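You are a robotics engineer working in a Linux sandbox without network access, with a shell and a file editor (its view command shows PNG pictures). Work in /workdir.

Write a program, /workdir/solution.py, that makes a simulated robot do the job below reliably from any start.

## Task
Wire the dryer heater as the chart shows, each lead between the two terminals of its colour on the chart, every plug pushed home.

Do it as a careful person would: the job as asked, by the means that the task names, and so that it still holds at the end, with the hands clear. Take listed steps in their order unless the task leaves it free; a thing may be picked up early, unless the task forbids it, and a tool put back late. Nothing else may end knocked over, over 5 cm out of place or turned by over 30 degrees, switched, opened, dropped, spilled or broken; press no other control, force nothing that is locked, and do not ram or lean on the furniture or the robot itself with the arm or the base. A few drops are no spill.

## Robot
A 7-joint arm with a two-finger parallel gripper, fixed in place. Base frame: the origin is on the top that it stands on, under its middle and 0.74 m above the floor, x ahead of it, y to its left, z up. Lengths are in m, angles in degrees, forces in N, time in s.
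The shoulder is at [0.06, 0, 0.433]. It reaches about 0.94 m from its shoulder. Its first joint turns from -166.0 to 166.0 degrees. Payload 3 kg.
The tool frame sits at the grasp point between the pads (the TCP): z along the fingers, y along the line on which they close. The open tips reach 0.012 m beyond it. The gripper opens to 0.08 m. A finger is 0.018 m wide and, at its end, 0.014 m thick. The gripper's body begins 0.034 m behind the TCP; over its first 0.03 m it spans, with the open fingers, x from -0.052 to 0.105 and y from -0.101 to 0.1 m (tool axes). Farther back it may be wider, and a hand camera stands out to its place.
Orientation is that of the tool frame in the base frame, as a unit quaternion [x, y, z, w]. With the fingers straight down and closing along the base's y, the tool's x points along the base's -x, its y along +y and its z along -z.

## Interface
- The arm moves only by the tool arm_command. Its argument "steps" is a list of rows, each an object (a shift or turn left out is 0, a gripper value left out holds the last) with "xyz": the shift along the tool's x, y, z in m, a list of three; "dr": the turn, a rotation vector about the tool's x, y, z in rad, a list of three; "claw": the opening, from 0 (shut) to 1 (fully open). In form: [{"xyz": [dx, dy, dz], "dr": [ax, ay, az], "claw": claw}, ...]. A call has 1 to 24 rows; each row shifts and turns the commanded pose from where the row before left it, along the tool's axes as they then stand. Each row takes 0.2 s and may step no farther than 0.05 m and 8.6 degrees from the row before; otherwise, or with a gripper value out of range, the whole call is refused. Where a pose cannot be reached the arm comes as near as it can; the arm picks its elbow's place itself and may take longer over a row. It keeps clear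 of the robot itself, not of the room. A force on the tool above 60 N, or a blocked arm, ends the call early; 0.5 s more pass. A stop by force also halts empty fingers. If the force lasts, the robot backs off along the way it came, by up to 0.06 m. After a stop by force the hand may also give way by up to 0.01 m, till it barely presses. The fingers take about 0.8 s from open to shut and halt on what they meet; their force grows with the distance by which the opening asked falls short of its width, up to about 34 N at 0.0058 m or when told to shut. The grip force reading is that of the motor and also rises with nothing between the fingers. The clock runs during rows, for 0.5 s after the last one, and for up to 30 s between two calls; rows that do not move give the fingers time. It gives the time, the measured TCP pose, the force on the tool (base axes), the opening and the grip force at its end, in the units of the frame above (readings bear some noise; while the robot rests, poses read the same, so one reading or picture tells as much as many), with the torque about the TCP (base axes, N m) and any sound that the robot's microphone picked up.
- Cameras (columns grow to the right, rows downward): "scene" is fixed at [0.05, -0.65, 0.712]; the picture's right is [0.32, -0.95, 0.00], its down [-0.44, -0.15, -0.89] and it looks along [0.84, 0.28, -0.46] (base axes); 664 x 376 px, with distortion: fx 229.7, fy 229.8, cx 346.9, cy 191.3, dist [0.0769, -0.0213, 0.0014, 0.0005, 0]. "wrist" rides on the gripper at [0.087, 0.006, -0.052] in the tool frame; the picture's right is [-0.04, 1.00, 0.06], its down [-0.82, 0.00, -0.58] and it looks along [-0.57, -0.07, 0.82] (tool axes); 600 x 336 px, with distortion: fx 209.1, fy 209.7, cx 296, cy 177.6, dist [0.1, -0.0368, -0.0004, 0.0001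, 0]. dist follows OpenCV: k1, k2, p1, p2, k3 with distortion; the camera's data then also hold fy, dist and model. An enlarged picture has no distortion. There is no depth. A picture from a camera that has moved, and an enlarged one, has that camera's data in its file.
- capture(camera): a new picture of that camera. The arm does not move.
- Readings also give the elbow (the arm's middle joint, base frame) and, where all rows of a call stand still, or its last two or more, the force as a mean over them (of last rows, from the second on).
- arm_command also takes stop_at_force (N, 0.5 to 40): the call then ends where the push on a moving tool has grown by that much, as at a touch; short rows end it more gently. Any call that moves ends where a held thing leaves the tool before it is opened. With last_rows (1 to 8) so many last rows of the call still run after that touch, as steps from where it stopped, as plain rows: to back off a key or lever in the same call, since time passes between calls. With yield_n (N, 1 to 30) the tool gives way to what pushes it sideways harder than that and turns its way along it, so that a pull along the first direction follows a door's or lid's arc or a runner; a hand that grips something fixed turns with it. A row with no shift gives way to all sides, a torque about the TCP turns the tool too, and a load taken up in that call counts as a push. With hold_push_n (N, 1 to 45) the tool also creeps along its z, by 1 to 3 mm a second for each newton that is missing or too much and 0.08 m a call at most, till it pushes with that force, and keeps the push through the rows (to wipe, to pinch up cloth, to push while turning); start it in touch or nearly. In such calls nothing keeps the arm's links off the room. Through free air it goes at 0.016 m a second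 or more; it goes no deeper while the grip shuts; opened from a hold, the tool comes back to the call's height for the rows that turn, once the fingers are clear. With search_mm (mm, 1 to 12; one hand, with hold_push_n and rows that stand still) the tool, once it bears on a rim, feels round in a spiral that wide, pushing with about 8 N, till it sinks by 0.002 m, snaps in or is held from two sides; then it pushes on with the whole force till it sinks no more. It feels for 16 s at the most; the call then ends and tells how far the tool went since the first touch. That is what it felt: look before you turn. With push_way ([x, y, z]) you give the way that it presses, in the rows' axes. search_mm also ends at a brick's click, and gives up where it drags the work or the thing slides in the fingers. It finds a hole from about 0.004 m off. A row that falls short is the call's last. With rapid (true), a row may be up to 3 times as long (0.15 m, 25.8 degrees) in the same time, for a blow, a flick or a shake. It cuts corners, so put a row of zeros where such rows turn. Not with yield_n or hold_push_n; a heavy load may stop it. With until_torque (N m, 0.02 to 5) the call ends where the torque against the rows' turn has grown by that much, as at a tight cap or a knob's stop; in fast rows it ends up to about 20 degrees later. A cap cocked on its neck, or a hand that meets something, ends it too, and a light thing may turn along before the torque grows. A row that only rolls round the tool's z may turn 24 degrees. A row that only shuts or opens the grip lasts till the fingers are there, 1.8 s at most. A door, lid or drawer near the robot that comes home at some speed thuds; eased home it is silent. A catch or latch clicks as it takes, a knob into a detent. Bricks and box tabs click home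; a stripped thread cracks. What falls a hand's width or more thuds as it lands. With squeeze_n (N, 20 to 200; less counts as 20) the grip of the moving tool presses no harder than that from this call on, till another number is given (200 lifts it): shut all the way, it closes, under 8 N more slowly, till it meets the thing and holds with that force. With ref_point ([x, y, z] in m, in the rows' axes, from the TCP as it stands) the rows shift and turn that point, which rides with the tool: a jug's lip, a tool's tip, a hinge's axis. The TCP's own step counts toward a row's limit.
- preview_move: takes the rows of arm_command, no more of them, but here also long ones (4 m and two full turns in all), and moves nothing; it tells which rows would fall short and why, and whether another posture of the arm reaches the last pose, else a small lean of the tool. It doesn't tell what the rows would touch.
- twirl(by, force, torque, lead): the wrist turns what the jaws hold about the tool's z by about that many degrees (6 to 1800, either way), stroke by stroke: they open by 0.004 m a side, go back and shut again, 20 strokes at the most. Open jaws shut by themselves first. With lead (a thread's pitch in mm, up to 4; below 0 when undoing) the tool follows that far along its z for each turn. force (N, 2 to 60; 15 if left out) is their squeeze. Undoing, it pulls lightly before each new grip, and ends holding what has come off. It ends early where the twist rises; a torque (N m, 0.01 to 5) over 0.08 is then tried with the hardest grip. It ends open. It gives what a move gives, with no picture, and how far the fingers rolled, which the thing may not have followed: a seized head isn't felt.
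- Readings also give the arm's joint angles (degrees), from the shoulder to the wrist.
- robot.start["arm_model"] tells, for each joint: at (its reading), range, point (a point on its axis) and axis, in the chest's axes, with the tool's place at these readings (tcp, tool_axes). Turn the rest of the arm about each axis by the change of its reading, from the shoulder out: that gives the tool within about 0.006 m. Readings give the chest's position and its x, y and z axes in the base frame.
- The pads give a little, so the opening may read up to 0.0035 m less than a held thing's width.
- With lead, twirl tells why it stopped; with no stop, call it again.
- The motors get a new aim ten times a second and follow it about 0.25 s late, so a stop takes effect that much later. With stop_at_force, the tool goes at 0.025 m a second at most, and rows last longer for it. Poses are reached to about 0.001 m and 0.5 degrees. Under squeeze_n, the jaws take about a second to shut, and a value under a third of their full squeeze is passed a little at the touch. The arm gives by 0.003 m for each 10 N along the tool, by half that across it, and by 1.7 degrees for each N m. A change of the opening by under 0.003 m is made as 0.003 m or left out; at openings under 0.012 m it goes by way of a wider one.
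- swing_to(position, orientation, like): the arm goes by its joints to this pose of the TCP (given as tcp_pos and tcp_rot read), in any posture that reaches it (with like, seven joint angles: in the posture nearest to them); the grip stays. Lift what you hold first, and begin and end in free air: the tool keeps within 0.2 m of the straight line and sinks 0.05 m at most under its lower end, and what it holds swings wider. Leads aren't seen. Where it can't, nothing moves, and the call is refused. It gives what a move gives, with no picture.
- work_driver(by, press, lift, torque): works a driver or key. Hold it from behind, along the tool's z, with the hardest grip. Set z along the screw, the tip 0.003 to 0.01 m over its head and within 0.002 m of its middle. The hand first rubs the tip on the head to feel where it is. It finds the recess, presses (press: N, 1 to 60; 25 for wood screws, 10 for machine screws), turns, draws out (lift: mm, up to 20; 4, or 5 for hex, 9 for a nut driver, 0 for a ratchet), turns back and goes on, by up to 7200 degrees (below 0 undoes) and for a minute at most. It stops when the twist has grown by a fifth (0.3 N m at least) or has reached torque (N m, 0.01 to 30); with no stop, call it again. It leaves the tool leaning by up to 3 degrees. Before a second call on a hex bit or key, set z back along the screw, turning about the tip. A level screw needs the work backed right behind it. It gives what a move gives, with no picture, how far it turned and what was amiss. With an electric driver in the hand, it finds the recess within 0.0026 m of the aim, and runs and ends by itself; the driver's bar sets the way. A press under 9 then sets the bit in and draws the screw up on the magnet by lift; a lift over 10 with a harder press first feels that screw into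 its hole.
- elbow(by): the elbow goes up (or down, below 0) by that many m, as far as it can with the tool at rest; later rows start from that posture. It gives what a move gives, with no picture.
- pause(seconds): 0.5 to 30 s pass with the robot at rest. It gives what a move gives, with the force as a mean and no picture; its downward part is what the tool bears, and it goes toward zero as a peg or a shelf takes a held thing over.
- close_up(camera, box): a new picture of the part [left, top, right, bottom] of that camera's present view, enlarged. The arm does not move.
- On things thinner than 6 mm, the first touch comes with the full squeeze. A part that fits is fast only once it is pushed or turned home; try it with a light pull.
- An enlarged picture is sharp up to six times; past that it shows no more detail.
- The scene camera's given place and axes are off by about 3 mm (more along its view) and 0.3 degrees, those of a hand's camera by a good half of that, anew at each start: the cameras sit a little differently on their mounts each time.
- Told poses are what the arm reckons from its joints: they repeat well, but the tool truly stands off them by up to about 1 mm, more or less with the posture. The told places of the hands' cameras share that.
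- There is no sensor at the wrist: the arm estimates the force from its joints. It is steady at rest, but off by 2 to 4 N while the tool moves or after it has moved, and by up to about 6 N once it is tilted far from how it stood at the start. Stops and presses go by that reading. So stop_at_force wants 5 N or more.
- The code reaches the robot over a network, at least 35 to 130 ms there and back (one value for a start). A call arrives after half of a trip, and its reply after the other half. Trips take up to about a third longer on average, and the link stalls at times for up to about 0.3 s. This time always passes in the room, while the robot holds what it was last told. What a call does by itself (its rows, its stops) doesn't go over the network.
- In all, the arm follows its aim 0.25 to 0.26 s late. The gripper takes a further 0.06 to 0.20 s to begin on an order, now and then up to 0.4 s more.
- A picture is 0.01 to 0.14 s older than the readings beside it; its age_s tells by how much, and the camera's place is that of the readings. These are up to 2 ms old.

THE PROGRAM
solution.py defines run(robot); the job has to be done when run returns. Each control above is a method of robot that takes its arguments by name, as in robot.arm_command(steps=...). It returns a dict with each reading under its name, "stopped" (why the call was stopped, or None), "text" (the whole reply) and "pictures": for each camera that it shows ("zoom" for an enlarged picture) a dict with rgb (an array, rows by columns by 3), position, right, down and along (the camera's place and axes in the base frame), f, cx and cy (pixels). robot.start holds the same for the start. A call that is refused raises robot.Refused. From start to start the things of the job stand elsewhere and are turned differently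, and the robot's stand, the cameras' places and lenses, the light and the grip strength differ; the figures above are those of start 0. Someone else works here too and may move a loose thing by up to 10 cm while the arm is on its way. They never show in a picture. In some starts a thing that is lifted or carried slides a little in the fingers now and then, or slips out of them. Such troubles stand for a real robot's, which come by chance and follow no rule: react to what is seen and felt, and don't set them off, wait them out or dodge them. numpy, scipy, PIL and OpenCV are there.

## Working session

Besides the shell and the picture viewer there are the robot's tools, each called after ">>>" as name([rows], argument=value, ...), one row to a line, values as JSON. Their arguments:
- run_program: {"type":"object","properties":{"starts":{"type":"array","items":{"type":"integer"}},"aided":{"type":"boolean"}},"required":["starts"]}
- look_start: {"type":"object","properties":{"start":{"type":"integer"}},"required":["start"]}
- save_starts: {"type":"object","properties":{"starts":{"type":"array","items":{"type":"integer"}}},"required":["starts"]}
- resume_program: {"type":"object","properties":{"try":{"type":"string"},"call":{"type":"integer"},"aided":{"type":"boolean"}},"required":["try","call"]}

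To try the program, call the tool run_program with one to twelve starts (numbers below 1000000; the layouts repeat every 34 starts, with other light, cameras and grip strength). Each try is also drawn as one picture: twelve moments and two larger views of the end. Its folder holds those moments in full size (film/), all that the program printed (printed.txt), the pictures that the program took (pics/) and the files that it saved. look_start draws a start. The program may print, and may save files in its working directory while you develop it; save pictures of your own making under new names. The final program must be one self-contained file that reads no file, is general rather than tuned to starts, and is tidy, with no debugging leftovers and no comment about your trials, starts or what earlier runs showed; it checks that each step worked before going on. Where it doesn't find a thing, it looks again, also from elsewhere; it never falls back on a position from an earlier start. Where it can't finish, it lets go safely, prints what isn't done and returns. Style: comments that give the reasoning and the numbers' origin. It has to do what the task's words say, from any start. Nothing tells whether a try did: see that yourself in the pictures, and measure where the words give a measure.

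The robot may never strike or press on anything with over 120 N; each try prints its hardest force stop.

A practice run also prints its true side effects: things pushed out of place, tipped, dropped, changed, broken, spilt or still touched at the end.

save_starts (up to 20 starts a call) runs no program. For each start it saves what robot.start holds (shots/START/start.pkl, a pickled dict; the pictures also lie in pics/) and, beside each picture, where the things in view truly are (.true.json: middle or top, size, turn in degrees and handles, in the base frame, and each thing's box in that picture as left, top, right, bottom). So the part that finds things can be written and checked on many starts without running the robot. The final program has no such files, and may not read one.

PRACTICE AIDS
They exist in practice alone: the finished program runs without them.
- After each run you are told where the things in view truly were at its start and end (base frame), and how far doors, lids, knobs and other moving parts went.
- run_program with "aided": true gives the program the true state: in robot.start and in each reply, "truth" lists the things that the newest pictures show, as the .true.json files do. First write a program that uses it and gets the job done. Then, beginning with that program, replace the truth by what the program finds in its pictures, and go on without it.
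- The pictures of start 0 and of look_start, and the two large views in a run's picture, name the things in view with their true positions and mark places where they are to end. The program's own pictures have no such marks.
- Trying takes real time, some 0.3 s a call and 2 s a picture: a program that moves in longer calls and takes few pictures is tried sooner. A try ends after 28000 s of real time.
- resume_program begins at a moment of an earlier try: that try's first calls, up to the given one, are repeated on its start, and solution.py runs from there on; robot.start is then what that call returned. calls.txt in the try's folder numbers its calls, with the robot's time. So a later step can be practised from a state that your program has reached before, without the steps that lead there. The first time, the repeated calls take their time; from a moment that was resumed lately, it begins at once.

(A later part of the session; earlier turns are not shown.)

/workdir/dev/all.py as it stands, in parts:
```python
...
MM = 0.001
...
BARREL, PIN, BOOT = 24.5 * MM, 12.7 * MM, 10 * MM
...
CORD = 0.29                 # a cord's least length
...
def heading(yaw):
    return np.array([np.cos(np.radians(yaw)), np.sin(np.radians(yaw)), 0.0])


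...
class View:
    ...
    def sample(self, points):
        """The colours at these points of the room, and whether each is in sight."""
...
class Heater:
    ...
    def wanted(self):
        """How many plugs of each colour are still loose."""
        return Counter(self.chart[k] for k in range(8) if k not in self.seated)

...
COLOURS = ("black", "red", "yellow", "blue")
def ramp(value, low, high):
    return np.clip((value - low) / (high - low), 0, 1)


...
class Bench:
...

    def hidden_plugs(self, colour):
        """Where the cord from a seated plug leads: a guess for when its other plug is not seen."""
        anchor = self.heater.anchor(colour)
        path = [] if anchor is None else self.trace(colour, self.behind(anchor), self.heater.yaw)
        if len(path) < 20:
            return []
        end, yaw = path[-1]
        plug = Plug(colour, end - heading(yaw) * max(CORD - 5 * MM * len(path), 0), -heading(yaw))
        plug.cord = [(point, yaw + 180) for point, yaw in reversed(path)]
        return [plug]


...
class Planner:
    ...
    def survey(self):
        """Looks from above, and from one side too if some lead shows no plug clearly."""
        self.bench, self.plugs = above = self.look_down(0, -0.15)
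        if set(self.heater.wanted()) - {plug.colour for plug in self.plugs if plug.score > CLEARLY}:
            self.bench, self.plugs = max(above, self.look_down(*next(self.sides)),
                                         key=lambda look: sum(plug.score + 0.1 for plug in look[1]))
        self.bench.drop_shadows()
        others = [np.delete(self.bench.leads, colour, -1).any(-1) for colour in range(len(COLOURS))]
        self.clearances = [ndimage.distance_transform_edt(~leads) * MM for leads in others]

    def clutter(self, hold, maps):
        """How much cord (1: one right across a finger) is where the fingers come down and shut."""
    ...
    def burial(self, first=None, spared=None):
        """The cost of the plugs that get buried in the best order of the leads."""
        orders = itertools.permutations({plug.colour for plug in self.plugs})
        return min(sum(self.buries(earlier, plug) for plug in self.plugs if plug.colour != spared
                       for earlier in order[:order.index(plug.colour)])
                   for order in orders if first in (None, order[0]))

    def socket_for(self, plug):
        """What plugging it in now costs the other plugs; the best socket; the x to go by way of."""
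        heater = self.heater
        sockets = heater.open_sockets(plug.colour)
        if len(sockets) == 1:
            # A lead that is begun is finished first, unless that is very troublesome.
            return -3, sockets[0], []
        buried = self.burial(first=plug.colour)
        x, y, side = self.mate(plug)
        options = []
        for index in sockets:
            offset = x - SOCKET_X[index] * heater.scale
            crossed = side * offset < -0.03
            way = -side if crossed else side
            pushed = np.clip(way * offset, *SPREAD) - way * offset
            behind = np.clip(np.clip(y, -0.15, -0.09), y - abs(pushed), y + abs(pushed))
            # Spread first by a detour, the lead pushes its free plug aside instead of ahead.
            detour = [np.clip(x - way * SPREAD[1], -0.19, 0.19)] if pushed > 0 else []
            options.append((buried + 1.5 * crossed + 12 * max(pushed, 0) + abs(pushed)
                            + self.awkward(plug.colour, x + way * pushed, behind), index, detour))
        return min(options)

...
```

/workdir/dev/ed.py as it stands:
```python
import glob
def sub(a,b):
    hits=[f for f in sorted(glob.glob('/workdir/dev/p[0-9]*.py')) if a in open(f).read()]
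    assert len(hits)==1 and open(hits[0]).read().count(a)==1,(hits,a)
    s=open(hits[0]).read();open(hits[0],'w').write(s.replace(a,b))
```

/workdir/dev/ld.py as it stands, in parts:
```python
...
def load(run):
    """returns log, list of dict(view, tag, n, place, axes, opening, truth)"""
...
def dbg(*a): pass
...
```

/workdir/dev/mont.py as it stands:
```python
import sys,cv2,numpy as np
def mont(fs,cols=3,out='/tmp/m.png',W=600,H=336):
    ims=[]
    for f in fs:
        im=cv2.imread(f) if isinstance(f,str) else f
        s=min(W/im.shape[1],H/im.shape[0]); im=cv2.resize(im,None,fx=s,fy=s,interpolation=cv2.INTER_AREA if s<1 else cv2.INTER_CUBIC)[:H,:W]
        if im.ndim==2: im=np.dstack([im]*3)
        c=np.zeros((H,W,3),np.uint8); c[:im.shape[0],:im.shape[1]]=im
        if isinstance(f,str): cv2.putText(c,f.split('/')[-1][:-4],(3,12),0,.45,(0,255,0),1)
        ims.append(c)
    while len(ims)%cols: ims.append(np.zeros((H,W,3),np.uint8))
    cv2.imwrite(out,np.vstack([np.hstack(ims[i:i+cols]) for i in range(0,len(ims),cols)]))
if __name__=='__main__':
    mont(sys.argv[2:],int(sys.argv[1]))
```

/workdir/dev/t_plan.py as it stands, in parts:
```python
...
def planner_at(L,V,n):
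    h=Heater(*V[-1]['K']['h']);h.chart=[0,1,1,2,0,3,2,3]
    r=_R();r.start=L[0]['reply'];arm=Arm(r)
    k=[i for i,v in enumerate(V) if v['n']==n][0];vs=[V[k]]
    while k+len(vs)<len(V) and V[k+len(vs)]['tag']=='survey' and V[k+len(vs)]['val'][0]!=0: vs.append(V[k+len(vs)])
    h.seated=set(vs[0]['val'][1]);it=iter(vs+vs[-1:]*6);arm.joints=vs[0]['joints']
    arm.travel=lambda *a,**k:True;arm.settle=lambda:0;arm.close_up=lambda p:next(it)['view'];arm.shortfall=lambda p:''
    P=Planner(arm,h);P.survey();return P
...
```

```bash
cd /workdir/dev; cat p2_arm.py; cat t_plan.py
```

```text
# ---------------------------------------------------------------- the arm

FULL_OPENING = 0.08
FINGER_TIP = 11.7 * MM       # how far the fingers reach beyond the TCP, by touch
PAD_HALF = 9 * MM            # half a finger's width
FINGER_THICK = 14 * MM
SHOULDER = np.array([0.06, 0.0, 0.433])
# The robot's own stand, base frame: the plate with what it bears, and the round foot under it.
PLATE = [(-0.19, 0.153), (-0.128, 0.218), (0.065, 0.25)]
FOOT = np.array([heading(yaw) * 0.134 + UP * z for yaw in range(0, 360, 15) for z in (-0.01, 0.02)])
# The hand's underside in tool axes: body, its wider upper part, plug box, camera, fingers.
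HAND = np.vstack([corners([(-20, 20), np.linspace(-101, 101, 21), (-34,)]),
                  corners([(-28, 28), np.linspace(-101, 101, 21), (-55,)]),
                  corners([(-52, -36), (-22, 0, 22), (-48,)]),
                  corners([(71, 90, 108), np.linspace(-65, 65, 14), (-43,)]),
                  corners([(-9, 9), (-25, -11, 11, 25), (12,)]),
                  corners([(-11, 11), (-40, 40), (-22,)])]) * MM


def reach_of(place):
    return np.hypot(*(place - SHOULDER)[..., :2].T)


def finger_shapes(opening):
    """Each finger's tip and its slanting shank as corner points in tool axes, with some margin."""
    shapes = []
    for side in (-1, 1):
        tip = corners([(-11, 11), (-1.5, 16), (-9, 14)])
        root = corners([(-13, 13), (12, 29), (-38, -24)])
        shank = np.vstack([corners([(-12, 12), (5, 18), (-5,)]), root])
        shapes += [(part * MM + [0, opening / 2, 0]) * [1, side, 1] for part in (tip, shank)]
    return shapes


class Kinematics:
    """The arm's joints, to choose a posture: left to itself the arm winds up against its stops."""

    def __init__(self, start):
        model, chest = start["arm_model"], np.array(start["chest position"])
        self.at, self.range = np.array(model["at"]), np.array(model["range"]).T
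        self.points = np.array(model["point"] + [model["tcp"]]) + chest
        self.hinges = unit(model["axis"])
        self.tool = Rotation.from_quat(start["tcp_rot"]).as_matrix()

    def forward(self, joints):
        """For many postures: the places of the joints and TCP, the joint axes, the tool axes."""
        turn = np.tile(np.eye(3), (len(joints), 1, 1))
        places, hinges = [turn @ self.points[0]], []
        for k, angle in enumerate(np.radians(joints - self.at).T):
            hinges.append(turn @ self.hinges[k])
            turn = turn @ Rotation.from_rotvec(angle[:, None] * self.hinges[k]).as_matrix()
            places.append(places[-1] + turn @ (self.points[k + 1] - self.points[k]))
        return np.stack(places, 1), np.stack(hinges, 1), turn @ self.tool

    def solve(self, joints, place, axes):
        """From each posture the nearest one with this tool pose, and its cost (inf: none)."""
        low, high = self.range
        for _ in range(25):
            joints = np.clip(joints, low + 2, high - 2)
            places, hinges, tool = self.forward(joints)
            # A radian counts as 0.3 m.
            twist = Rotation.from_matrix(axes @ tool.transpose(0, 2, 1)).as_rotvec()
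            error = np.hstack([place - places[:, 7], 0.3 * twist])
            rates = np.dstack([np.cross(hinges, places[:, 7:] - places[:, :7]), 0.3 * hinges])
            damped = rates.transpose(0, 2, 1) @ rates + 2e-4 * np.eye(6)
            step = np.degrees(rates @ np.linalg.solve(damped, error[..., None]))[..., 0]
            joints = joints + step / np.maximum(np.abs(step).max(1, keepdims=True) / 25, 1)
        margin = np.minimum(joints - low, high - joints)
        elbow, wrist = places[:, 3], places[:, 5]
        # The robot refuses a wrist within about 0.2 m of its column; a high elbow clears the chart.
        cost = ((np.maximum(25 - margin, 0) ** 2).sum(1) / 100 + (joints[:, 2] / 70) ** 2
                + (joints[:, 4] / 100) ** 2 + (np.maximum(0.55 - elbow[:, 2], 0) / 0.08) ** 2
                + (np.maximum(0.25 - reach_of(wrist), 0) / 0.02) ** 2)
        return joints, np.where(np.linalg.norm(error, axis=1) < MM, cost, np.inf)

    def posture(self, poses, now, turning=500):
        """The posture at the first pose from which the others are best reached, and its cost.

        In choosing it, `turning` degrees of joint travel from `now` count as a cost of 1.
        """
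        place, axes = poses[0]
        arm = yaw_of(place - SHOULDER)
        twist = yaw_of(axes[:, 1]) - 90 - arm
        guesses = [[arm - swivel, bend, swivel, 140, roll, 25, wrap(45 - twist - roll) - 45]
                   for swivel in (-30, 0, 30) for bend in (-25, 35)
                   for roll in range(-150, 151, 30)]
        first, cost = self.solve(np.array(guesses + [now], float), place, axes)
        joints = first
        for pose in poses[1:]:
            joints, here = self.solve(joints, *pose)
            cost = np.maximum(cost, here)
        best = np.argmin(cost + np.abs(first - now).sum(1) / turning)
        return first[best], cost[best]

    def pose(self, joints):
        places, _, tools = self.forward(joints[None])
        return places[0, 7], tools[0]

    def stages(self, start, goal, most, depth=3):
        """Postures up to `goal`, `most` degrees apart, between which the tool goes straight."""
        middle = (start + goal) / 2
        places, _, tools = self.forward(np.array([start, middle, goal]))
        wanted = (places[0, 7] + places[2, 7]) / 2
        fingers = tools[..., 2]
        upright = Rotation.from_rotvec(np.cross(fingers[1], unit(fingers[0] + fingers[2])))
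        stray = places[1, 7] - wanted
        if depth and (np.linalg.norm(stray) > 0.02 or stray[2] < -5 * MM
                      or upright.magnitude() > 0.1 or abs(goal - start).max() > most):
            (middle,), _ = self.solve(middle[None], wanted, upright.as_matrix() @ tools[1])
            if np.linalg.norm(self.pose(middle)[0] - wanted) < 0.02:
                return (self.stages(start, middle, most, depth - 1)
                        + self.stages(middle, goal, most, depth - 1))
            dbg('no stage', stray, upright.magnitude())
        return [goal]


class Arm:
    """Moves in the base frame, and pictures from the hand's camera."""

    def __init__(self, robot):
        self.robot = robot
        self.heard = set()
        self.kinematics = Kinematics(robot.start)
        self.note(robot.start)
        camera = robot.start["pictures"]["wrist"]
        self.lens = camera
        self.camera_place = self.axes.T @ (camera["position"] - self.place)
        self.camera_axes = np.array([camera[k] for k in ("right", "down", "along")]) @ self.axes
        self.camera_error = np.zeros(3)

    def note(self, reply):
        self.place = np.array(reply["tcp_pos"], float)
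        self.axes = Rotation.from_quat(reply["tcp_rot"]).as_matrix()
        self.force = np.array(reply["force"], float)
        self.opening = reply["grip_width"]
        self.joints = np.array(reply["joint angles"], float)
        self.stopped = reply["stopped"]
        self.heard |= {sound for sound in ("snap", "pop") if sound in str(reply.get("heard"))}

    def command(self, rows, **options):
        """Runs the rows; False if they were stopped."""
        for first in range(0, len(rows), 24):
            self.note(self.robot.arm_command(steps=rows[first:first + 24], **options))
            if self.stopped:
                return False
        return True

    @staticmethod
    def path(start, start_axes, goal, goal_axes, step):
        """Rows along a straight line, each of at most `step` and 8 degrees."""
        turn = Rotation.from_matrix(start_axes.T @ goal_axes).as_rotvec()
        angle = np.degrees(np.linalg.norm(turn))
        count = int(max(np.linalg.norm(goal - start) / step, angle / 8)) + 1
        shift = start_axes.T @ (goal - start) / count
        return [{"xyz": Rotation.from_rotvec(-turn * k / count).apply(shift).tolist(),
                 "dr": (turn / count).tolist()} for k in range(count)]

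    def is_at(self, place, axes):
        turn = Rotation.from_matrix(axes.T @ self.axes).magnitude()
        return np.linalg.norm(place - self.place) < 4 * MM and np.degrees(turn) < 3

    def move(self, goal, axes=None, step=0.03, **options):
        """Goes there in a straight line; False if it is stopped or falls short."""
        axes = self.axes if axes is None else axes
        # Rows count from the commanded pose, so an arm that was giving to a load needs a second go.
        for _ in range(2):
            if not self.command(self.path(self.place, self.axes, goal, axes, step), **options):
                return False
            if self.is_at(goal, axes):
                return True
        return False

    def shift(self, by, step=0.03, **options):
        return self.move(self.place + by, None, step, **options)

    def swing(self, joints):
        place, axes = self.kinematics.pose(joints)
        orientation = Rotation.from_matrix(axes).as_quat()
        try:
            self.note(self.robot.swing_to(position=place.tolist(), like=joints.tolist(),
                                          orientation=orientation.tolist()))
        except self.robot.Refused as e:
            dbg('refused', e)
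            return False
        return True

    def travel(self, place, axes, then=(), **guard):
        """Goes there into the posture that best suits the poses that follow; False if it can't.

        A swing feels nothing under 60 N. So with a guard (stop_at_force) rows do the moving, and
        swings only change the posture on the spot, or unroll the forearm, which rows cannot.
        """
        # With a lead in the fingers, a strained posture is better than turning the long way round.
        turning = 40 if self.is_shut() else 500
        goal, cost = self.kinematics.posture([(place, axes), *then], self.joints, turning)
        dbg('travel', place, round(yaw_of(-axes[:, 0])), goal.round(), round(cost, 1))
        stages = self.kinematics.stages(self.joints, goal, 40 if guard else 100)
        for joints in stages if np.isfinite(cost) else []:
            unrolls = abs(self.joints[4]) > max(abs(joints[4]) + 15, 75)
            if guard and not unrolls or not self.swing(joints):
                pose = self.kinematics.pose(joints)
                (turned,), (strain,) = self.kinematics.solve(joints[None], self.place, self.axes)
                if np.isfinite(strain) and abs(turned - self.joints).max() > 20:
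                    self.swing(turned)
                if self.shortfall([pose]):
                    dbg('SHORT')
                    continue
                self.move(*pose, **guard)
            if self.stopped:
                return False
        return self.is_at(place, axes) or (not self.shortfall([(place, axes)])
                                           and self.move(place, axes, **guard))

    def shortfall(self, poses):
        """Why the arm could not go straight through these (place, axes); empty if it could."""
        rows, last = [], (self.place, self.axes)
        for place, axes in poses:
            rows.append({"xyz": (last[1].T @ (place - last[0])).tolist(),
                         "dr": Rotation.from_matrix(last[1].T @ axes).as_rotvec().tolist()})
            last = place, axes
        return str(self.robot.preview_move(steps=rows).get("would fall short", ""))

    def grip(self, opening):
        self.command([{"claw": float(np.clip(opening / FULL_OPENING, 0, 1))}, {}])

    def is_shut(self):
        """Whether the fingers are nearer together than they ever are around a loose plug."""
        return self.opening < 0.016

    def settle(self):
        """The arm creeps for a moment after a move, and a picture is older than its pose."""
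        self.note(self.robot.pause(seconds=0.5))

    def looking_pose(self, target, yaw, dip, distance):
        """The tool pose that puts the camera `distance` from `target`, looking down by `dip`."""
        along = self.camera_axes[2]
        axes = tool_axes(yaw, 90 - dip - np.degrees(np.arctan2(-along[0], along[2])))
        sight = heading(yaw) * np.cos(np.radians(dip)) - UP * np.sin(np.radians(dip))
        return target - sight * distance - axes @ self.camera_place, axes

    def as_view(self, picture):
        body = corners([(-0.02, 0.022), (-0.105, 0.105), (-0.06, -0.033)])
        hidden = [self.place + part @ self.axes.T for part in (body, *finger_shapes(self.opening))]
        return View(picture, self.axes @ self.camera_error, hidden)

    def picture(self):
        return self.as_view(self.robot.capture(camera="wrist")["pictures"]["wrist"])

    def close_up(self, points):
        """An enlarged picture of the part of the view that holds these points."""
        right, down, along = self.camera_axes @ self.axes.T
        whole = View(dict(self.lens, position=self.place + self.axes @ self.camera_place,
                          right=right, down=down, along=along), self.axes @ self.camera_error)
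        pixels = np.clip(whole.project(points), 0, whole.size)
        middle = (pixels.min(0) + pixels.max(0)) / 2
        half = whole.size / 2 * np.clip(max(np.ptp(pixels, axis=0) / whole.size), 1 / 6, 1)
        middle = np.clip(middle, half, whole.size - half)
        box = [int(round(v)) for v in (*(middle - half), *(middle + half))]
        return self.as_view(self.robot.close_up(camera="wrist", box=box)["pictures"]["zoom"])

    def calibrate(self):
        """The camera sits up to 3 mm off its told place. The fingers in its view show how far."""
        shots = []
        for opening in (12 * MM, FULL_OPENING):
            self.grip(opening)
            self.settle()
            half = opening / 2 + FINGER_THICK
            tips = corners([(-PAD_HALF, PAD_HALF), (-half, half), (-PAD_HALF, FINGER_TIP)])
            view = self.close_up(self.place + tips @ self.axes.T)
            shots.append((view, self.place, self.axes, self.opening))
        # Two edges between a black pad and its white finger, in tool axes from the pad's face.
        run = np.linspace(-1, 1, 12)[:, None]
        edges = np.vstack([[9, 9.43, 2.5] + run * [0, 0, 3], [0, 8.06, -7] + run * [5, 0, 0]])

        def dullness(x, gaps):
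            # x: the camera's error, and how far blur moves the edges outward, in mm.
            total = 0
            for (view, place, axes, opening), side in itertools.product(shots, (-1, 1)):
                outward = opening / 2 / MM + x[3] + np.array([gaps, np.negative(gaps)])
                points = (edges + outward[..., None, None] * [0, 1, 0]) * [1, side, 1] - x[:3]
                white, black = np.sqrt(view.sample(place + points * MM @ axes.T)[0].mean(-1))
                total -= (white - black).mean()
            return total

        trials = corners([np.arange(-4, 4.1), np.arange(-4, 4.1, 0.5), np.arange(-4, 4.1, 2), (0,)])
        best = min(trials, key=lambda x: dullness(x, (0.3, 0.6, 0.9)))
        fit = minimize(dullness, best, args=((0.1, 0.2, 0.3, 0.4),), method="Nelder-Mead",
                       options={"initial_simplex": best + 0.4 * np.eye(5, 4)})
        self.camera_error = fit.x[:3] * MM
        keep('camera_error', self.camera_error); dbg('camera', fit.x, fit.fun)
# replays the surveys of a run through the planner:  t_plan.py RUN [indices]
exec(open('/workdir/dev/ld.py').read())
def planner_at(L,V,n):
    h=Heater(*V[-1]['K']['h']);h.chart=[0,1,1,2,0,3,2,3]
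    r=_R();r.start=L[0]['reply'];arm=Arm(r)
    k=[i for i,v in enumerate(V) if v['n']==n][0];vs=[V[k]]
    while k+len(vs)<len(V) and V[k+len(vs)]['tag']=='survey' and V[k+len(vs)]['val'][0]!=0: vs.append(V[k+len(vs)])
    h.seated=set(vs[0]['val'][1]);it=iter(vs+vs[-1:]*6);arm.joints=vs[0]['joints']
    arm.travel=lambda *a,**k:True;arm.settle=lambda:0;arm.close_up=lambda p:next(it)['view'];arm.shortfall=lambda p:''
    P=Planner(arm,h);P.survey();return P
def drawp(P,hold=None,goal=None):
    b=P.bench;im=np.full(b.seen.shape+(3,),120,np.uint8);im[b.seen]=255
    for c in range(4): im[b.leads[...,c]]=PAL[c]
    pt=lambda p:tuple(int(v) for v in b.cells(p))[::-1]
    for p in P.plugs:
        cv2.arrowedLine(im,pt(p.middle),pt(p.middle+p.axis*.03),(0,200,0) if p.score else (255,0,255),1,tipLength=.3)
        cv2.line(im,pt(p.middle),pt(p.middle+np.cross(p.axis,UP)*p.bend()*.015),(0,200,0) if p.score else (255,0,255),1)
    for o,c in ((hold,(255,0,255)),(goal,(0,160,0))):
        if o: cv2.circle(im,pt(o.point),8,c,2);cv2.line(im,pt(o.point),pt(o.point+heading(o.yaw)*.025),c,2)
    return im[::-1][60:440,280:1000].copy()
if __name__=='__main__':
    ims=[]
    for run,sel in zip(sys.argv[1::2],sys.argv[2::2]):
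        L,V=load(run);S=[v['n'] for v in V if v['tag']=='survey' and v['val'][0]==0]
        for n in eval(sel):
            n=S[n] if n<40 else n
            t=time.time();P=planner_at(L,V,n);t1=time.time();hold=P.choose();goal=hold and not hold.direct and P.destination(hold)
            if hold: print(run,n,COLOURS[hold.plug.colour],'d',round(hold.distance,3),'skew',hold.skew,'cost %.2f cl %.2f'%(hold.cost,hold.clutter),'socket %.2f %d'%tuple(np.add(P.socket_for(hold.plug)[:2],(0,1))),np.array(P.socket_for(hold.plug)[2]),'t %.1f %.1f'%(t1-t,time.time()-t1))
            ims.append(drawp(P,hold,goal))
    mont(ims,3,W=540,H=285)
```

```bash
cd /workdir/dev; cat p5_job.py; cd ..; ls runs | tail -30; dev/tx runs/030_start116* | head -60
```

```text
# ---------------------------------------------------------------- measuring before the work

def find_heater(arm):
    """Candidates for the heater, the likeliest first: from the first pictures, then from above."""
    def search(view):
        return match_lid(view, arm.place, 0.6, range(0, 360, 4), 6 * MM)

    # The lid's likeness is over 0.7 where it is in full view; other things stay below.
    pictures = arm.robot.start["pictures"]
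    found = [search(View(pictures["scene"])), search(arm.as_view(pictures["wrist"]))]
    ahead = yaw_of(arm.place - SHOULDER)
    for turn, good in zip((None, 0, 35, -35, 70, -70, 0), (0.8, 0.72, 0.72, 0.72, 0.65, 0, 0)):
        if turn is not None:
            spot = SHOULDER * [1, 1, 0] + heading(ahead + turn) * 0.42
            arm.travel(*arm.looking_pose(spot, ahead + turn, 85, 0.46))
            arm.settle()
            found.append(search(arm.picture()))
        found.sort(key=lambda candidate: candidate[0])
        dbg('lid', [round(c[0], 2) for c in found])
        if found[-1][0] > good:
            yield found.pop()[1]


def sight_sockets(arm, heater, looks, find):
    """The heater fitted to the sockets seen in `looks` (tool pose, span of x); or None."""
    sightings = []
    for pose, xs in looks:
        if arm.travel(*pose):
            arm.settle()
            keep('rings', 0)
            view = arm.close_up(heater.box(xs, (0,), (0.02, 0.06)))
            sightings += [(index, view.place, ring) for index, ring in find(view, heater).items()]
    # More than eight sightings cannot all come from one place.
    if len(sightings) < 11:
        return None
    fitted, misfit = fit_heater(heater, sightings)
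    dbg('heater', len(sightings), fitted.origin, round(fitted.yaw, 2), round(fitted.scale, 4), misfit)
    keep('h', (fitted.origin, fitted.yaw, fitted.scale))
    return fitted if misfit < 2 * MM and abs(fitted.scale - 1) < 0.15 else None


def measure_heater(arm, rough):
    """The heater to half a millimetre, from its sockets; None if they are not where expected."""
    poses = [arm.looking_pose(rough.at(0.02 * side, 0, SOCKET_Z), rough.yaw + 25 * side, 50, 0.27)
             for side in (-1, 0, 1)]
    heater = sight_sockets(arm, rough, [(pose, (-0.18, 0.18)) for pose in poses], find_row)
    if heater is None:
        return None
    # The arm's own error changes with its posture, so the hand now stands as it will to plug in.
    looks = [((heater.at(x, -0.06, CARRY), tool_axes(heater.yaw)), (x - 0.07, x + 0.07))
             for x in np.linspace(0.125, -0.125, 6)]
    return sight_sockets(arm, heater, looks, find_rings)


def look_at_chart(arm, heater):
    """The chart's colours, once two readings agree."""
    readings = []
    for x, dip, reach in ((0, 25, 0.36), (0, 30, 0.32), (-0.12, 28, 0.3), (0.12, 28, 0.3),
                          (0, 20, 0.5), (-0.2, 22, 0.36), (0.2, 22, 0.36)):
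        # It stands behind the heater. Aiming over its middle keeps the fingertips off the dots.
        arm.travel(*arm.looking_pose(heater.at(x, 0.26, 0.17), heater.yaw, dip, 0.44))
        arm.settle()
        keep('chart', 0)
        view = arm.close_up(heater.box((x - reach, x + reach), (0.2,), (0.05, 0.25)))
        colours = read_chart(view, heater)
        dbg('chart', colours)
        if colours and colours in readings:
            return colours
        readings.append(colours)
    raise Stuck("the chart could not be read")


def size_up(arm):
    """The heater, measured, with the colours that the chart gives its sockets."""
    arm.shift(UP * max(0, SURVEY - arm.place[2]))
    arm.calibrate()
    for rough in find_heater(arm):
        heater = measure_heater(arm, rough)
        arm.shift(UP * 0.1)
        if heater is not None:
            heater.chart = look_at_chart(arm, heater)
            return heater
    raise Stuck("the heater was not found")
025_start3
025_start4
025_start7
025_start8
026_start12
027_start12
028_start12
029_start12
029_start20
029_start22
029_start23
029_start25
029_start26
029_start27
029_start29
029_start30
029_start31
029_start32
030_start106
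030_start108
030_start111
030_start116
030_start118
030_start119
030_start121
030_start126
030_start130
030_start133
030_start134
030_start135
== 030_start116
 @94 black [-136 -72] d37 c1.19 CORD 0 -4 0.76 T-1.4 -3.0 G2.4 LAY [-250 -115] 0 S | red2/17
 @163 red [29 -69] d67 l12 c-1.42 CORD 0 0 0.78 B 0 12 0.0 T-1 -6.6 G2.7 LAY [-38 -178] -80 S |
 @223 red [2 -147] d37 s180 c-1.61 CORD -1 12 0.7 B 180 0 0.0 T9.4 -8.2 G2.7 LAY [46 -199] 82 S |
 @257 red [64 -177] s10 l-4 c-2.23 z6.8 y-118 p-3.2 0.78 T-1.4 -8.3 G10.9 SHORT HELD BACK None LAY [88 -199] -103 S |
 @342 red [66 -173] l-4 c-1.52 FAILED S |
 @358 red [18 -147] d57 s180 c-1.27 cl0.10 CORD -1 4 0.67 B 180 0 0.03 T-1.6 -11.2 G2.7 LAY [-38 -196] 84 S | red3/15 blu8/28v
 @534 blue [-33 -105] d107 c-1.44 CORD 1 24 0.76 T21.7 -7.9 G2.7 LAY [128 -154] 169 S | blu6/36 yel7/29 yel4/18
 CHECK snap g2:3.7 0.69 . . . . . S S S S END None 13 |
```

```bash
cd /workdir; dev/rg 030_start116 270 320 | cut -c1-260; grep -n "SHORT" -B6 -A6 runs/030_start116/printed.txt | cut -c1-200 | head -60
```

```text
#270 preview_move would fall short: row 1 2 (row 1: joint 7 at its end (1 is at the shoulder); short by 0.082 m and 53.0 degrees; another posture of t
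#271 preview_move would fall short: row 1 2 (row 1: joint 7 at its end (1 is at the shoulder); short by 0.079 m and 51.0 degrees; another posture of t
#272 preview_move would fall short: row 1 2 (row 1: joint 7 at its end (1 is at the shoulder); short by 0.083 m and 55.0 degrees; another posture of t
#273 preview_move would fall short: row 1 2 (row 1: joint 7 at its end (1 is at the shoulder); short by 0.024 m and 10.0 degrees; another posture of t
#274 preview_move would fall short: row 1 2 (row 1: joint 7 at its end (1 is at the shoulder); short by 0.017 m and 7.0 degrees; another posture of th
#275 preview_move would fall short: row 1 2 (row 1: joint 7 at its end (1 is at the shoulder); short by 0.089 m and 61.0 degrees; another posture of t
#276 preview_move would fall short: row 1 2 (row 1: joint 7 at its end (1 is at the shoulder); short by 0.032 m and 14.0 degrees; another posture of t
#277 preview_move would fall short: row 1 2 (row 1: joint 7 at its end (1 is at the shoulder); short by 0.086 m and 60.0 degrees; another posture of t
#278 preview_move would fall short: row 1 2 (row 1: joint 7 at its end (1 is at the shoulder); short by 0.091 m and 65.0 degrees; another posture of t
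HOLD red [ 64. -177.] dist 0 skew 10 lean -4 cost -2.23 clutter 0.00
travel [0.4674 0.1688 0.1234] 166 [ 2. 41. 31. 118. 132. -31. 83.] 7.3
#279 swing 0 386.3 [0.4947 0.0882 0.2127] [3.0 -0.3 0.7] 0.0799 [12 7 0 149 32 22 118]
#280 swing 0 388.9 [0.4877 0.1083 0.1905] [1.2 0.9 0.7] 0.0799 [77 23 -58 145 62 30 118]
#281 swing 0 392.3 [0.4813 0.1291 0.1682] [2.2 -0.8 0.4] 0.0799 [-11 35 34 118 150 -29 25]
#282 swing 0 394.3 [0.4745 0.1483 0.1458] [1.2 -0.4 -0.1] 0.0799 [0 36 25 117 149 -28 41]
#283 swing 0 396.1 [0.4674 0.1683 0.1239] [2.4 0.4 0.2] 0.0799 [1 41 31 118 131 -31 83]
travel [0.448 0.0912 0.1234] 166 [ -6. 35. 30. 128. 130. -25. 79.] 4.7
#286 swing 0 398.8 [0.448 0.0906 0.1233] [0.2 -0.8 0.7] 0.0799 [-5 35 29 128 130 -24 79]
FIT [ 64.9 -178.9 6.8] yaw -118 pitch -3.2 score 0.78
BETTER 0 0 0.0
#290 arm_c 2 402.9 [0.448 0.0904 0.1233] [-0.1 -0.9 0.5] 0.0184 [-5 35 29 128 130 -24 79]
#291 arm_c 2 403.9 [0.4493 0.0932 0.1241] [0.5 -1.2 0.7] 0.0184 [-10 38 32 123 137 -29 80]
#292 arm_c 3 405.1 [0.4494 0.0914 0.0774] [1.8 -1.2 1.3] 0.0184 [-4 43 26 122 132 -24 84]
#293 arm_c 2 407.8 [0.4495 0.0921 0.0245] [2.0 -0.4 0.5] 0.0184 [2 50 19 118 129 -19 89]
#294 arm_c 16 411.8 [0.4498 0.0925 0.0087] [1.7 -1.7 1.5] 0.0184 [4 52 17 117 128 -18 90] stopped in row 16: changed by as much as was asked; the comm
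TOUCH [ 0.3 0.5 -1.4] -8.3
#295 arm_c 1 412.6 [0.4496 0.0925 0.01] [1.3 -1.8 0.5] 0.0184 [4 52 17 117 128 -18 90]
#296 arm_c 2 413.8 [0.4496 0.0925 0.0099] [1.3 -1.9 0.5] 0.0109 [4 52 17 117 128 -18 90]
GRIP 0.0109
#297 arm_c 3 417.1 [0.4496 0.0919 0.0774] [1.8 -1.1 -0.2] 0.0109 [-4 44 26 121 132 -25 84]
#298 arm_c 1 418.0 [0.4501 0.0929 0.0788] [1.3 -1.4 0.3] 0.0109 [-4 44 27 121 132 -25 84]
travel [ 0.5806 -0.0343 0.0784] -87 [ 4. 37. -6. 128. 3. 14. 84.] 0.0
#299 swing 0 419.3 [0.4661 0.0759 0.0786] [1.4 -0.1 1.4] 0.0109 [-8 45 28 118 131 -27 65]
#300 swing 0 420.6 [0.4826 0.0609 0.0784] [0.2 -1.3 0.6] 0.0109 [-10 47 27 115 133 -29 46]
refused it found no way there; nothing moved
#303 arm_c 2 422.3 [0.4984 0.0449 0.0787] [0.9 -0.9 0.3] 0.0109 [-15 49 31 113 128 -32 34]
refused it found no way there; nothing moved
#306 arm_c 2 424.1 [0.5149 0.0291 0.0779] [1.4 -0.1 1.0] 0.0109 [-12 50 26 107 137 -32 8]
refused it found no way there; nothing moved
refused it found no way there; nothing moved
#310 arm_c 4 427.0 [0.5472 -0.0023 0.0787] [0.0 -1.1 0.3] 0.0109 [-3 51 7 96 163 -32 -48]
refused it found no way there; nothing moved
refused it found no way there; nothing moved
#313 preview_move would fall short: row 1 (row 1: joint 5 6 at its end (1 is at the shoulder); short by 0.042 m and 26.0 degrees; another posture of t
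SHORT
#314 preview_move would fall short: row 1 (row 1: joint 5 6 at its end (1 is at the shoulder); short by 0.042 m and 26.0 degrees; another posture of t
HELD BACK None
LAY [ 88. -199.] -103
#315 arm_c 1 429.1 [0.548 -0.0023 0.0786] [0.0 -1.6 -0.1] 0.0109 [-3 51 7 96 163 -33 -48]
#316 arm_c 1 430.0 [0.5471 -0.0024 0.0788] [-0.3 -1.9 0.8] 0.0109 [-3 51 7 96 163 -32 -48]
travel [0.4236 0.1125 0.0784] 170 [ 3. 41. 22. 125. 138. -21. 71.] 3.7
#318 arm_c 3 432.5 [0.5163 0.0277 0.0783] [0.6 -2.9 0.1] 0.0109 [0 48 7 104 164 -29 -25]
#320 arm_c 3 434.8 [0.4858 0.0551 0.0781] [0.7 -1.3 -0.5] 0.0109 [4 44 7 111 164 -25 -3]
```

```bash
cd /workdir; grep -n "SHORT" -B4 -A3 runs/030_start134/printed.txt | cut -c1-200 | head -60; cat dev/rg
```

```text
#!/usr/bin/env python3
# dev/rg RUN a b : log lines of calls a..b
import sys,re
r,a,b=sys.argv[1].split('/')[-1],int(sys.argv[2]),int(sys.argv[3]);n=0
for l in open(f'/workdir/runs/{r}/dbg.txt'):
    m=re.match(r' +#(\d+)',l)
    if m: n=int(m[1])
    if a<=n<=b and 'close_up' not in l and 'every row' not in l and l.strip(): print(re.sub(' +',' ',l.strip().replace(',','').replace('the force on the tool ',''))[:150])
```

```bash
cd /workdir/dev; python3 - <<'EOF'
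from ed import sub
sub('''    def hidden_plugs(self, colour):''','''    def covered(self, plug, colours):
        """How far from the plug a lead of these colours first lies across its own; inf if none."""
        points = [plug.middle - plug.axis * k for k in np.arange(0, BARREL / 2 + BOOT, MM)]
        points += [point + heading(yaw) * k * MM for point, yaw in plug.cord for k in range(5)]
        cells = self.cells(np.array(points))
        under = (self.shares[cells][:, plug.colour] < 0.4) & self.leads[cells][:, colours].any(1)
        return under.argmax() * MM if under.any() else np.inf

    def hidden_plugs(self, colour):''')
sub('''    def socket_for(self, plug):''','''    def burden(self, colour):
        """What it costs that this lead, lifted by its ends, drags along leads that lie on it."""
        others = [other for other in self.heater.wanted() if other != colour]
        nearest = min(self.bench.covered(plug, others)
                      for plug in self.plugs if plug.colour == colour)
        return 2.5 * ramp(nearest, CORD * 2 / 3, 0.08)

    def socket_for(self, plug):''')
sub('''        buried = self.burial(first=plug.colour)
''','''        harm = self.burial(first=plug.colour) + self.burden(plug.colour)
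''')
sub('''            options.append((buried + 1.5''','''            options.append((harm + 1.5''')
sub('''        self.clearances = [ndimage.distance_transform_edt(~leads) * MM for leads in others]
''','''        self.clearances = [ndimage.distance_transform_edt(~leads) * MM for leads in others]
        dbg('BURDEN', {COLOURS[c]: round(self.burden(c), 1) for c in {p.colour for p in self.plugs} if self.burden(c)})
''')
EOF
grep -n "^CORD\|^BARREL\|^BOOT\|^CARRY\|^SURVEY" p*.py; cat ld.py | head -50; cat tx | head -60
```

```text
p1_core.py:27:BARREL, PIN, BOOT = 24.5 * MM, 12.7 * MM, 10 * MM
p1_core.py:28:CORD_RADIUS = 2 * MM
p1_core.py:29:CORD = 0.29                 # a cord's least length
p3_find.py:5:SURVEY = 0.305      # the same from which the camera takes in all the leads
p3_find.py:6:CARRY = 0.08        # the same for the blocks and the plugs in them
import sys,pickle,glob,time,os;sys.path.insert(0,'/workdir/dev')
from mont import mont
exec(compile(''.join(open(f).read() for f in sorted(glob.glob('/workdir/dev/p[0-9]*.py'))),'/workdir/dev/all.py','exec'))
open('/workdir/dev/all.py','w').write(''.join(open(f).read() for f in sorted(glob.glob('/workdir/dev/p[0-9]*.py'))))
np.set_printoptions(precision=2,suppress=True,linewidth=200)
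class _R: pass
def load(run):
    """returns log, list of dict(view, tag, n, place, axes, opening, truth)"""
    L=pickle.load(open(f'/workdir/runs/{run}/log.pkl','rb'))
    for e in L:
        if 'reply' in e:
            for p in e['reply']['pictures'].values(): p['rgb']=cv2.imdecode(p['rgb'],1)
    r=_R();r.start=L[0]['reply'];arm=Arm(r);V=[];tag=(None,None);K={}
    for e in L[1:]:
        if e['call']=='keep':
            tag=(e['name'],e['value']);K[e['name']]=e['value']
            if e['name']=='camera_error': arm.camera_error=e['value']
            continue
        o=e['reply']
        if 'tcp_pos' in o: arm.note(o)
        for p in o['pictures'].values():
            V.append(dict(view=arm.as_view(p),pic=p,tag=tag[0],val=tag[1],n=e['n'],place=arm.place,axes=arm.axes,opening=arm.opening,truth=o.get('truth'),K=dict(K),joints=arm.joints,where=e.get('where')))
    return L,V
def bgr(v): return np.clip(v.rgb if hasattr(v,'rgb') else v,0,255).astype(np.uint8)[...,::-1].copy()
PAL=np.array([[0,0,0],[0,0,255],[0,200,230],[255,80,0]],float)
def showb(b,plugs=(),crop=True):
    im=np.full(b.seen.shape+(3,),120.);im[b.seen]=255
    for c in range(4): im+=b.shares[...,c:c+1]*(PAL[c]-im)
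    im=im.astype(np.uint8)
    pt=lambda p:tuple(int(v) for v in b.cells(p))[::-1]
    for p in plugs:
        cv2.arrowedLine(im,pt(p.middle),pt(p.middle+p.axis*.03),(0,200,0),1,tipLength=.3)
        for q,_ in b.cord(p): cv2.circle(im,pt(q),1,(255,0,255),-1)
    im=im[::-1].copy()
    for p in plugs:
        x,y=pt(p.middle+p.axis*.04);cv2.putText(im,'%d'%(getattr(p,'score',0)*100),(x-8,im.shape[0]-y),0,.4,(0,120,0),1)
    return im
def dbg(*a): pass
def keep(*a): pass
#!/usr/bin/env python3
# compact log; plain rounds are one word each.  -v: everything
import sys,re
full='-v' in sys.argv
for r in [a for a in sys.argv[1:] if a[0]!='-']:
    r=r.split('/')[-1];rounds=[''];n=0
    for l in open(f'/workdir/runs/{r}/dbg.txt'):
        m=re.match(r' +#(\d+)',l)
        if m: n=int(m[1])
        if m and ('thud' in l or ' pop' in l or 'limit' in l or 'left' in l or 'blocked' in l): rounds[-1]+=f' !{n}'+l[l.rindex(']')+1:].rstrip()[:60]
        if l.startswith('SURVEY'): sn=n;rounds[-1]+=' S'
        if not re.match('[A-Z]',l) or l.startswith('SURVEY'): continue
        l=re.sub(r'\.(?=[ \]])','',re.sub(' +',' ',l.strip())).replace('[ ','[').replace(' ]',']').replace("{'snap'}",'snap')
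        l=l.replace('dist 0 ','').replace('skew 0 ','').replace('lean 0 ','').replace('clutter 0.00','').replace('BETTER 0 0 0.0','').replace('score ','').replace('pitch ','p').replace('yaw ','y').replace('BETTER','B').replace('clutter ','cl').replace('cost ','c').replace('dist ','d').replace('skew ','s').replace('lean ','l')
        l=re.sub(r'TOUCH \[\S+ \S+ (\S+)\]',r'T\1',l);l=re.sub(r'FIT \[\S+ \S+ (\S+)\]',r'z\1',l);l=re.sub(r'GAP (\d) \[\S+ (\S+) \S+\]',r'g\1:\2',l)
        l=re.sub(r'GRIP (\S+)',lambda m:'G%.1f'%(1000*float(m[1])),l)
        if l.startswith('HOLD'): rounds.append(f'@{sn} '+l[5:])
        elif l.startswith('CHECK'): rounds.append(l)
        else: rounds[-1]+=' '+l[:60]
    out='== '+r
    for t in rounds:
        m=re.fullmatch(r'@\d+ (\w{3})\w* [^TF]* T\S+ \S+ G\S+(?: VIA \S+)? ENTER (\d) \[[^\]]*\] PUSH \S+ (\d+)N snap( S)?',t)
        if not full and t.startswith('CHECK'): t=re.sub(r' g\d:-?[012](\.\d)? 0\.[6-9]\d?\b',' .',t)
        out+=f" {m[1]}{m[2]}/{m[3]}"+"v"*("VIA" in t) if m and not full else '\n  '+t+' |' if t.strip()!='S' else ''
    print(re.sub(' +',' ',out))
```

```bash
cd /workdir; nproc; cat > dev/t_burden.py <<'EOF'
import sys
argv=sys.argv;__name__='x'
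exec(open('/workdir/dev/t_plan.py').read())
run=argv[1]
L,V=load(run);S=[v['n'] for v in V if v['tag']=='survey' and v['val'][0]==0]
out=[]
for i,n in enumerate(S[:12]):
    P=planner_at(L,V,n)
    b={COLOURS[c][:3]: round(float(P.burden(c)), 1) for c in {p.colour for p in P.plugs} if P.burden(c)}
    if b: out.append(f'{i}@{n}{b}')
print(run,*out)
EOF
ls runs | grep -E "^0(24|25|29|30)_" | xargs -P 8 -n 1 python3 dev/t_burden.py 2>&1 | sort | tr -d "'" | cut -c1-250
```

```text
2
024_start14 0@50{red: 0.7, blu: 2.3} 1@87{bla: 1.7, red: 0.9, blu: 2.3} 2@120{bla: 2.2, red: 0.2, yel: 2.5, blu: 1.9} 3@165{bla: 2.1, blu: 2.5} 4@227{blu: 2.5}
024_start2 1@85{red: 2.5} 5@259{red: 2.2}
024_start40 0@49{bla: 1.6}
025_start10 2@125{red: 1.2}
025_start11 6@185{bla: 1.8}
025_start12 3@162{bla: 2.5} 6@320{red: 2.5}
025_start13 0@48{bla: 1.4} 1@80{bla: 1.4} 2@118{bla: 0.8} 3@159{bla: 2.5} 4@199{bla: 0.8} 5@240{bla: 0.8} 6@281{bla: 0.8} 7@322{bla: 1.3} 8@376{bla: 1.6}
025_start15 3@163{yel: 2.5}
025_start16 3@148{bla: 1.2} 4@187{red: 2.5, yel: 2.5} 5@225{bla: 2.1} 6@269{bla: 2.2} 7@340{bla: 2.0}
025_start18 4@183{red: 2.5}
025_start3 0@49{blu: 0.4} 1@80{bla: 0.7} 2@124{bla: 0.7} 3@157{red: 1.6} 4@191{red: 2.5} 5@230{red: 2.5} 6@270{bla: 2.5, red: 2.5, yel: 2.5} 7@309{bla: 2.5, yel: 2.5} 9@384{bla: 2.5} 10@427{bla: 2.5}
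025_start4 5@264{yel: 2.5} 7@381{yel: 2.5} 8@391{yel: 2.5}
025_start7 0@47{blu: 2.5} 1@89{blu: 2.5} 2@126{blu: 2.5}
025_start8 4@231{yel: 2.5}
029_start12
029_start20
029_start22 0@47{red: 2.1} 1@95{bla: 2.1} 8@364{bla: 1.8}
029_start23 2@136{yel: 2.5} 5@250{yel: 2.5}
029_start25 1@86{red: 2.3}
029_start26 1@108{yel: 2.5}
029_start27 2@120{yel: 2.5} 4@211{yel: 2.5}
029_start29 2@119{blu: 0.3} 3@160{yel: 2.5}
029_start30 2@136{yel: 2.5}
029_start31 0@47{bla: 1.0} 1@82{bla: 1.2} 3@175{bla: 2.5} 5@262{bla: 0.4, red: 0.5} 6@267{red: 0.7} 7@321{bla: 2.5, red: 0.7} 8@364{bla: 2.5, red: 1.1} 9@435{bla: 2.5}
029_start32 0@58{yel: 2.2} 1@97{bla: 2.5, yel: 2.2} 2@139{yel: 2.2} 3@182{yel: 2.2} 4@224{yel: 2.2} 10@450{yel: 0.6} 11@481{bla: 2.5}
030_start106 1@91{bla: 2.5} 5@253{bla: 2.2} 6@296{bla: 2.0} 7@302{bla: 2.0}
030_start108 0@49{bla: 1.6}
030_start111 0@51{bla: 2.5, blu: 2.5} 1@97{bla: 2.5, yel: 1.3, blu: 2.5} 2@145{bla: 2.5, yel: 1.4} 3@179{bla: 2.5, yel: 1.3} 4@218{bla: 2.5, yel: 1.3} 5@258{bla: 2.5, yel: 1.3}
030_start116 0@94{red: 0.7, blu: 2.4} 1@125{red: 0.7, yel: 2.5, blu: 2.4} 2@163{bla: 2.5, red: 1.0, yel: 2.5, blu: 2.1} 3@223{bla: 2.5, red: 2.5, yel: 2.5} 4@257{red: 0.9, yel: 2.5, blu: 2.5} 5@342{red: 0.8, yel: 2.5, blu: 2.5} 6@358{red: 0.8, yel: 2
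030_start118 2@131{bla: 2.5, red: 2.5} 5@251{yel: 2.5}
030_start119 2@118{bla: 2.5} 9@376{bla: 2.5, yel: 2.5}
030_start121 0@49{red: 0.7} 1@92{bla: 2.5, red: 1.9} 6@312{bla: 2.5}
030_start126
030_start130 1@99{bla: 2.2} 2@104{bla: 1.4}
030_start133 0@51{bla: 1.0, red: 2.4} 1@90{bla: 1.2, red: 1.4} 2@95{bla: 1.4, red: 1.6} 3@131{bla: 1.0, red: 1.4} 4@147{bla: 1.0, red: 1.4} 5@189{bla: 1.3, red: 2.5} 6@194{bla: 1.3, red: 2.5}
030_start134 2@99{bla: 2.5} 7@243{bla: 2.5}
030_start135 0@59{blu: 2.5} 1@98{blu: 2.5} 2@147{blu: 2.5} 3@179{blu: 2.0} 4@224{blu: 2.5} 5@258{blu: 2.5}
```

```bash
cd /workdir; cat > dev/t_burden2.py <<'EOF'
import sys
argv=sys.argv;__name__='x'
exec(open('/workdir/dev/t_plan.py').read())
ims=[]
for run,sel in zip(argv[1::2],argv[2::2]):
    L,V=load(run);S=[v['n'] for v in V if v['tag']=='survey' and v['val'][0]==0]
    for i in eval(sel):
        P=planner_at(L,V,S[i]);b=P.bench
        k=[j for j,v in enumerate(V) if v['n']==S[i]][0]
        rgb=np.zeros(b.seen.shape+(3,));got=np.zeros(b.seen.shape,bool)
        while V[k]['tag']=='survey':
            c,s=V[k]['view'].sample(b.points);rgb[s&~got]=c[s&~got];got|=s;k+=1
            if k>=len(V) or V[k]['tag']!='survey' or V[k]['val'][0]==0: break
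        im=np.clip(rgb,0,255).astype(np.uint8)[...,::-1].copy()
        for p in P.plugs:
            others=[o for o in P.heater.wanted() if o!=p.colour]
            d=b.covered(p,others)
            if d<0.19:
                pts=[p.middle - p.axis * k for k in np.arange(0, BARREL / 2 + BOOT, MM)]+[q + heading(y) * k * MM for q, y in p.cord for k in range(5)]
                r,c=[int(v) for v in b.cells(pts[int(round(d/MM))])]
                pad=cv2.copyMakeBorder(im,60,60,60,60,0)
                t=cv2.resize(pad[r+20:r+100,c+20:c+100],None,fx=2.5,fy=2.5,interpolation=cv2.INTER_CUBIC)
                for q in pts[::5]:
                    rr,cc=b.cells(q);cv2.circle(t,(int((cc-c+40.5)*2.5),int((rr-r+40.5)*2.5)),1,(0,255,0),-1)
                cv2.circle(t,(101,101),9,(255,0,255),1)
                t=t[::-1].copy();cv2.putText(t,f'{run[9:]}/{i} {COLOURS[p.colour][:3]} {d/MM:.0f}',(2,12),0,.45,(255,255,255),1);ims.append(t)
mont(ims,8,W=200,H=200)
EOF
python3 dev/t_burden2.py 025_start7 [0] 030_start135 [0] 030_start111 [0,1] 025_start13 [0,3] 029_start32 [0,1] 024_start14 [0] 030_start133 [0] 029_start22 [0,1] 029_start31 [0] 029_start23 [2,5] 029_start27 [2,4] 025_start3 [4,6]
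```

```text
(no output)
```

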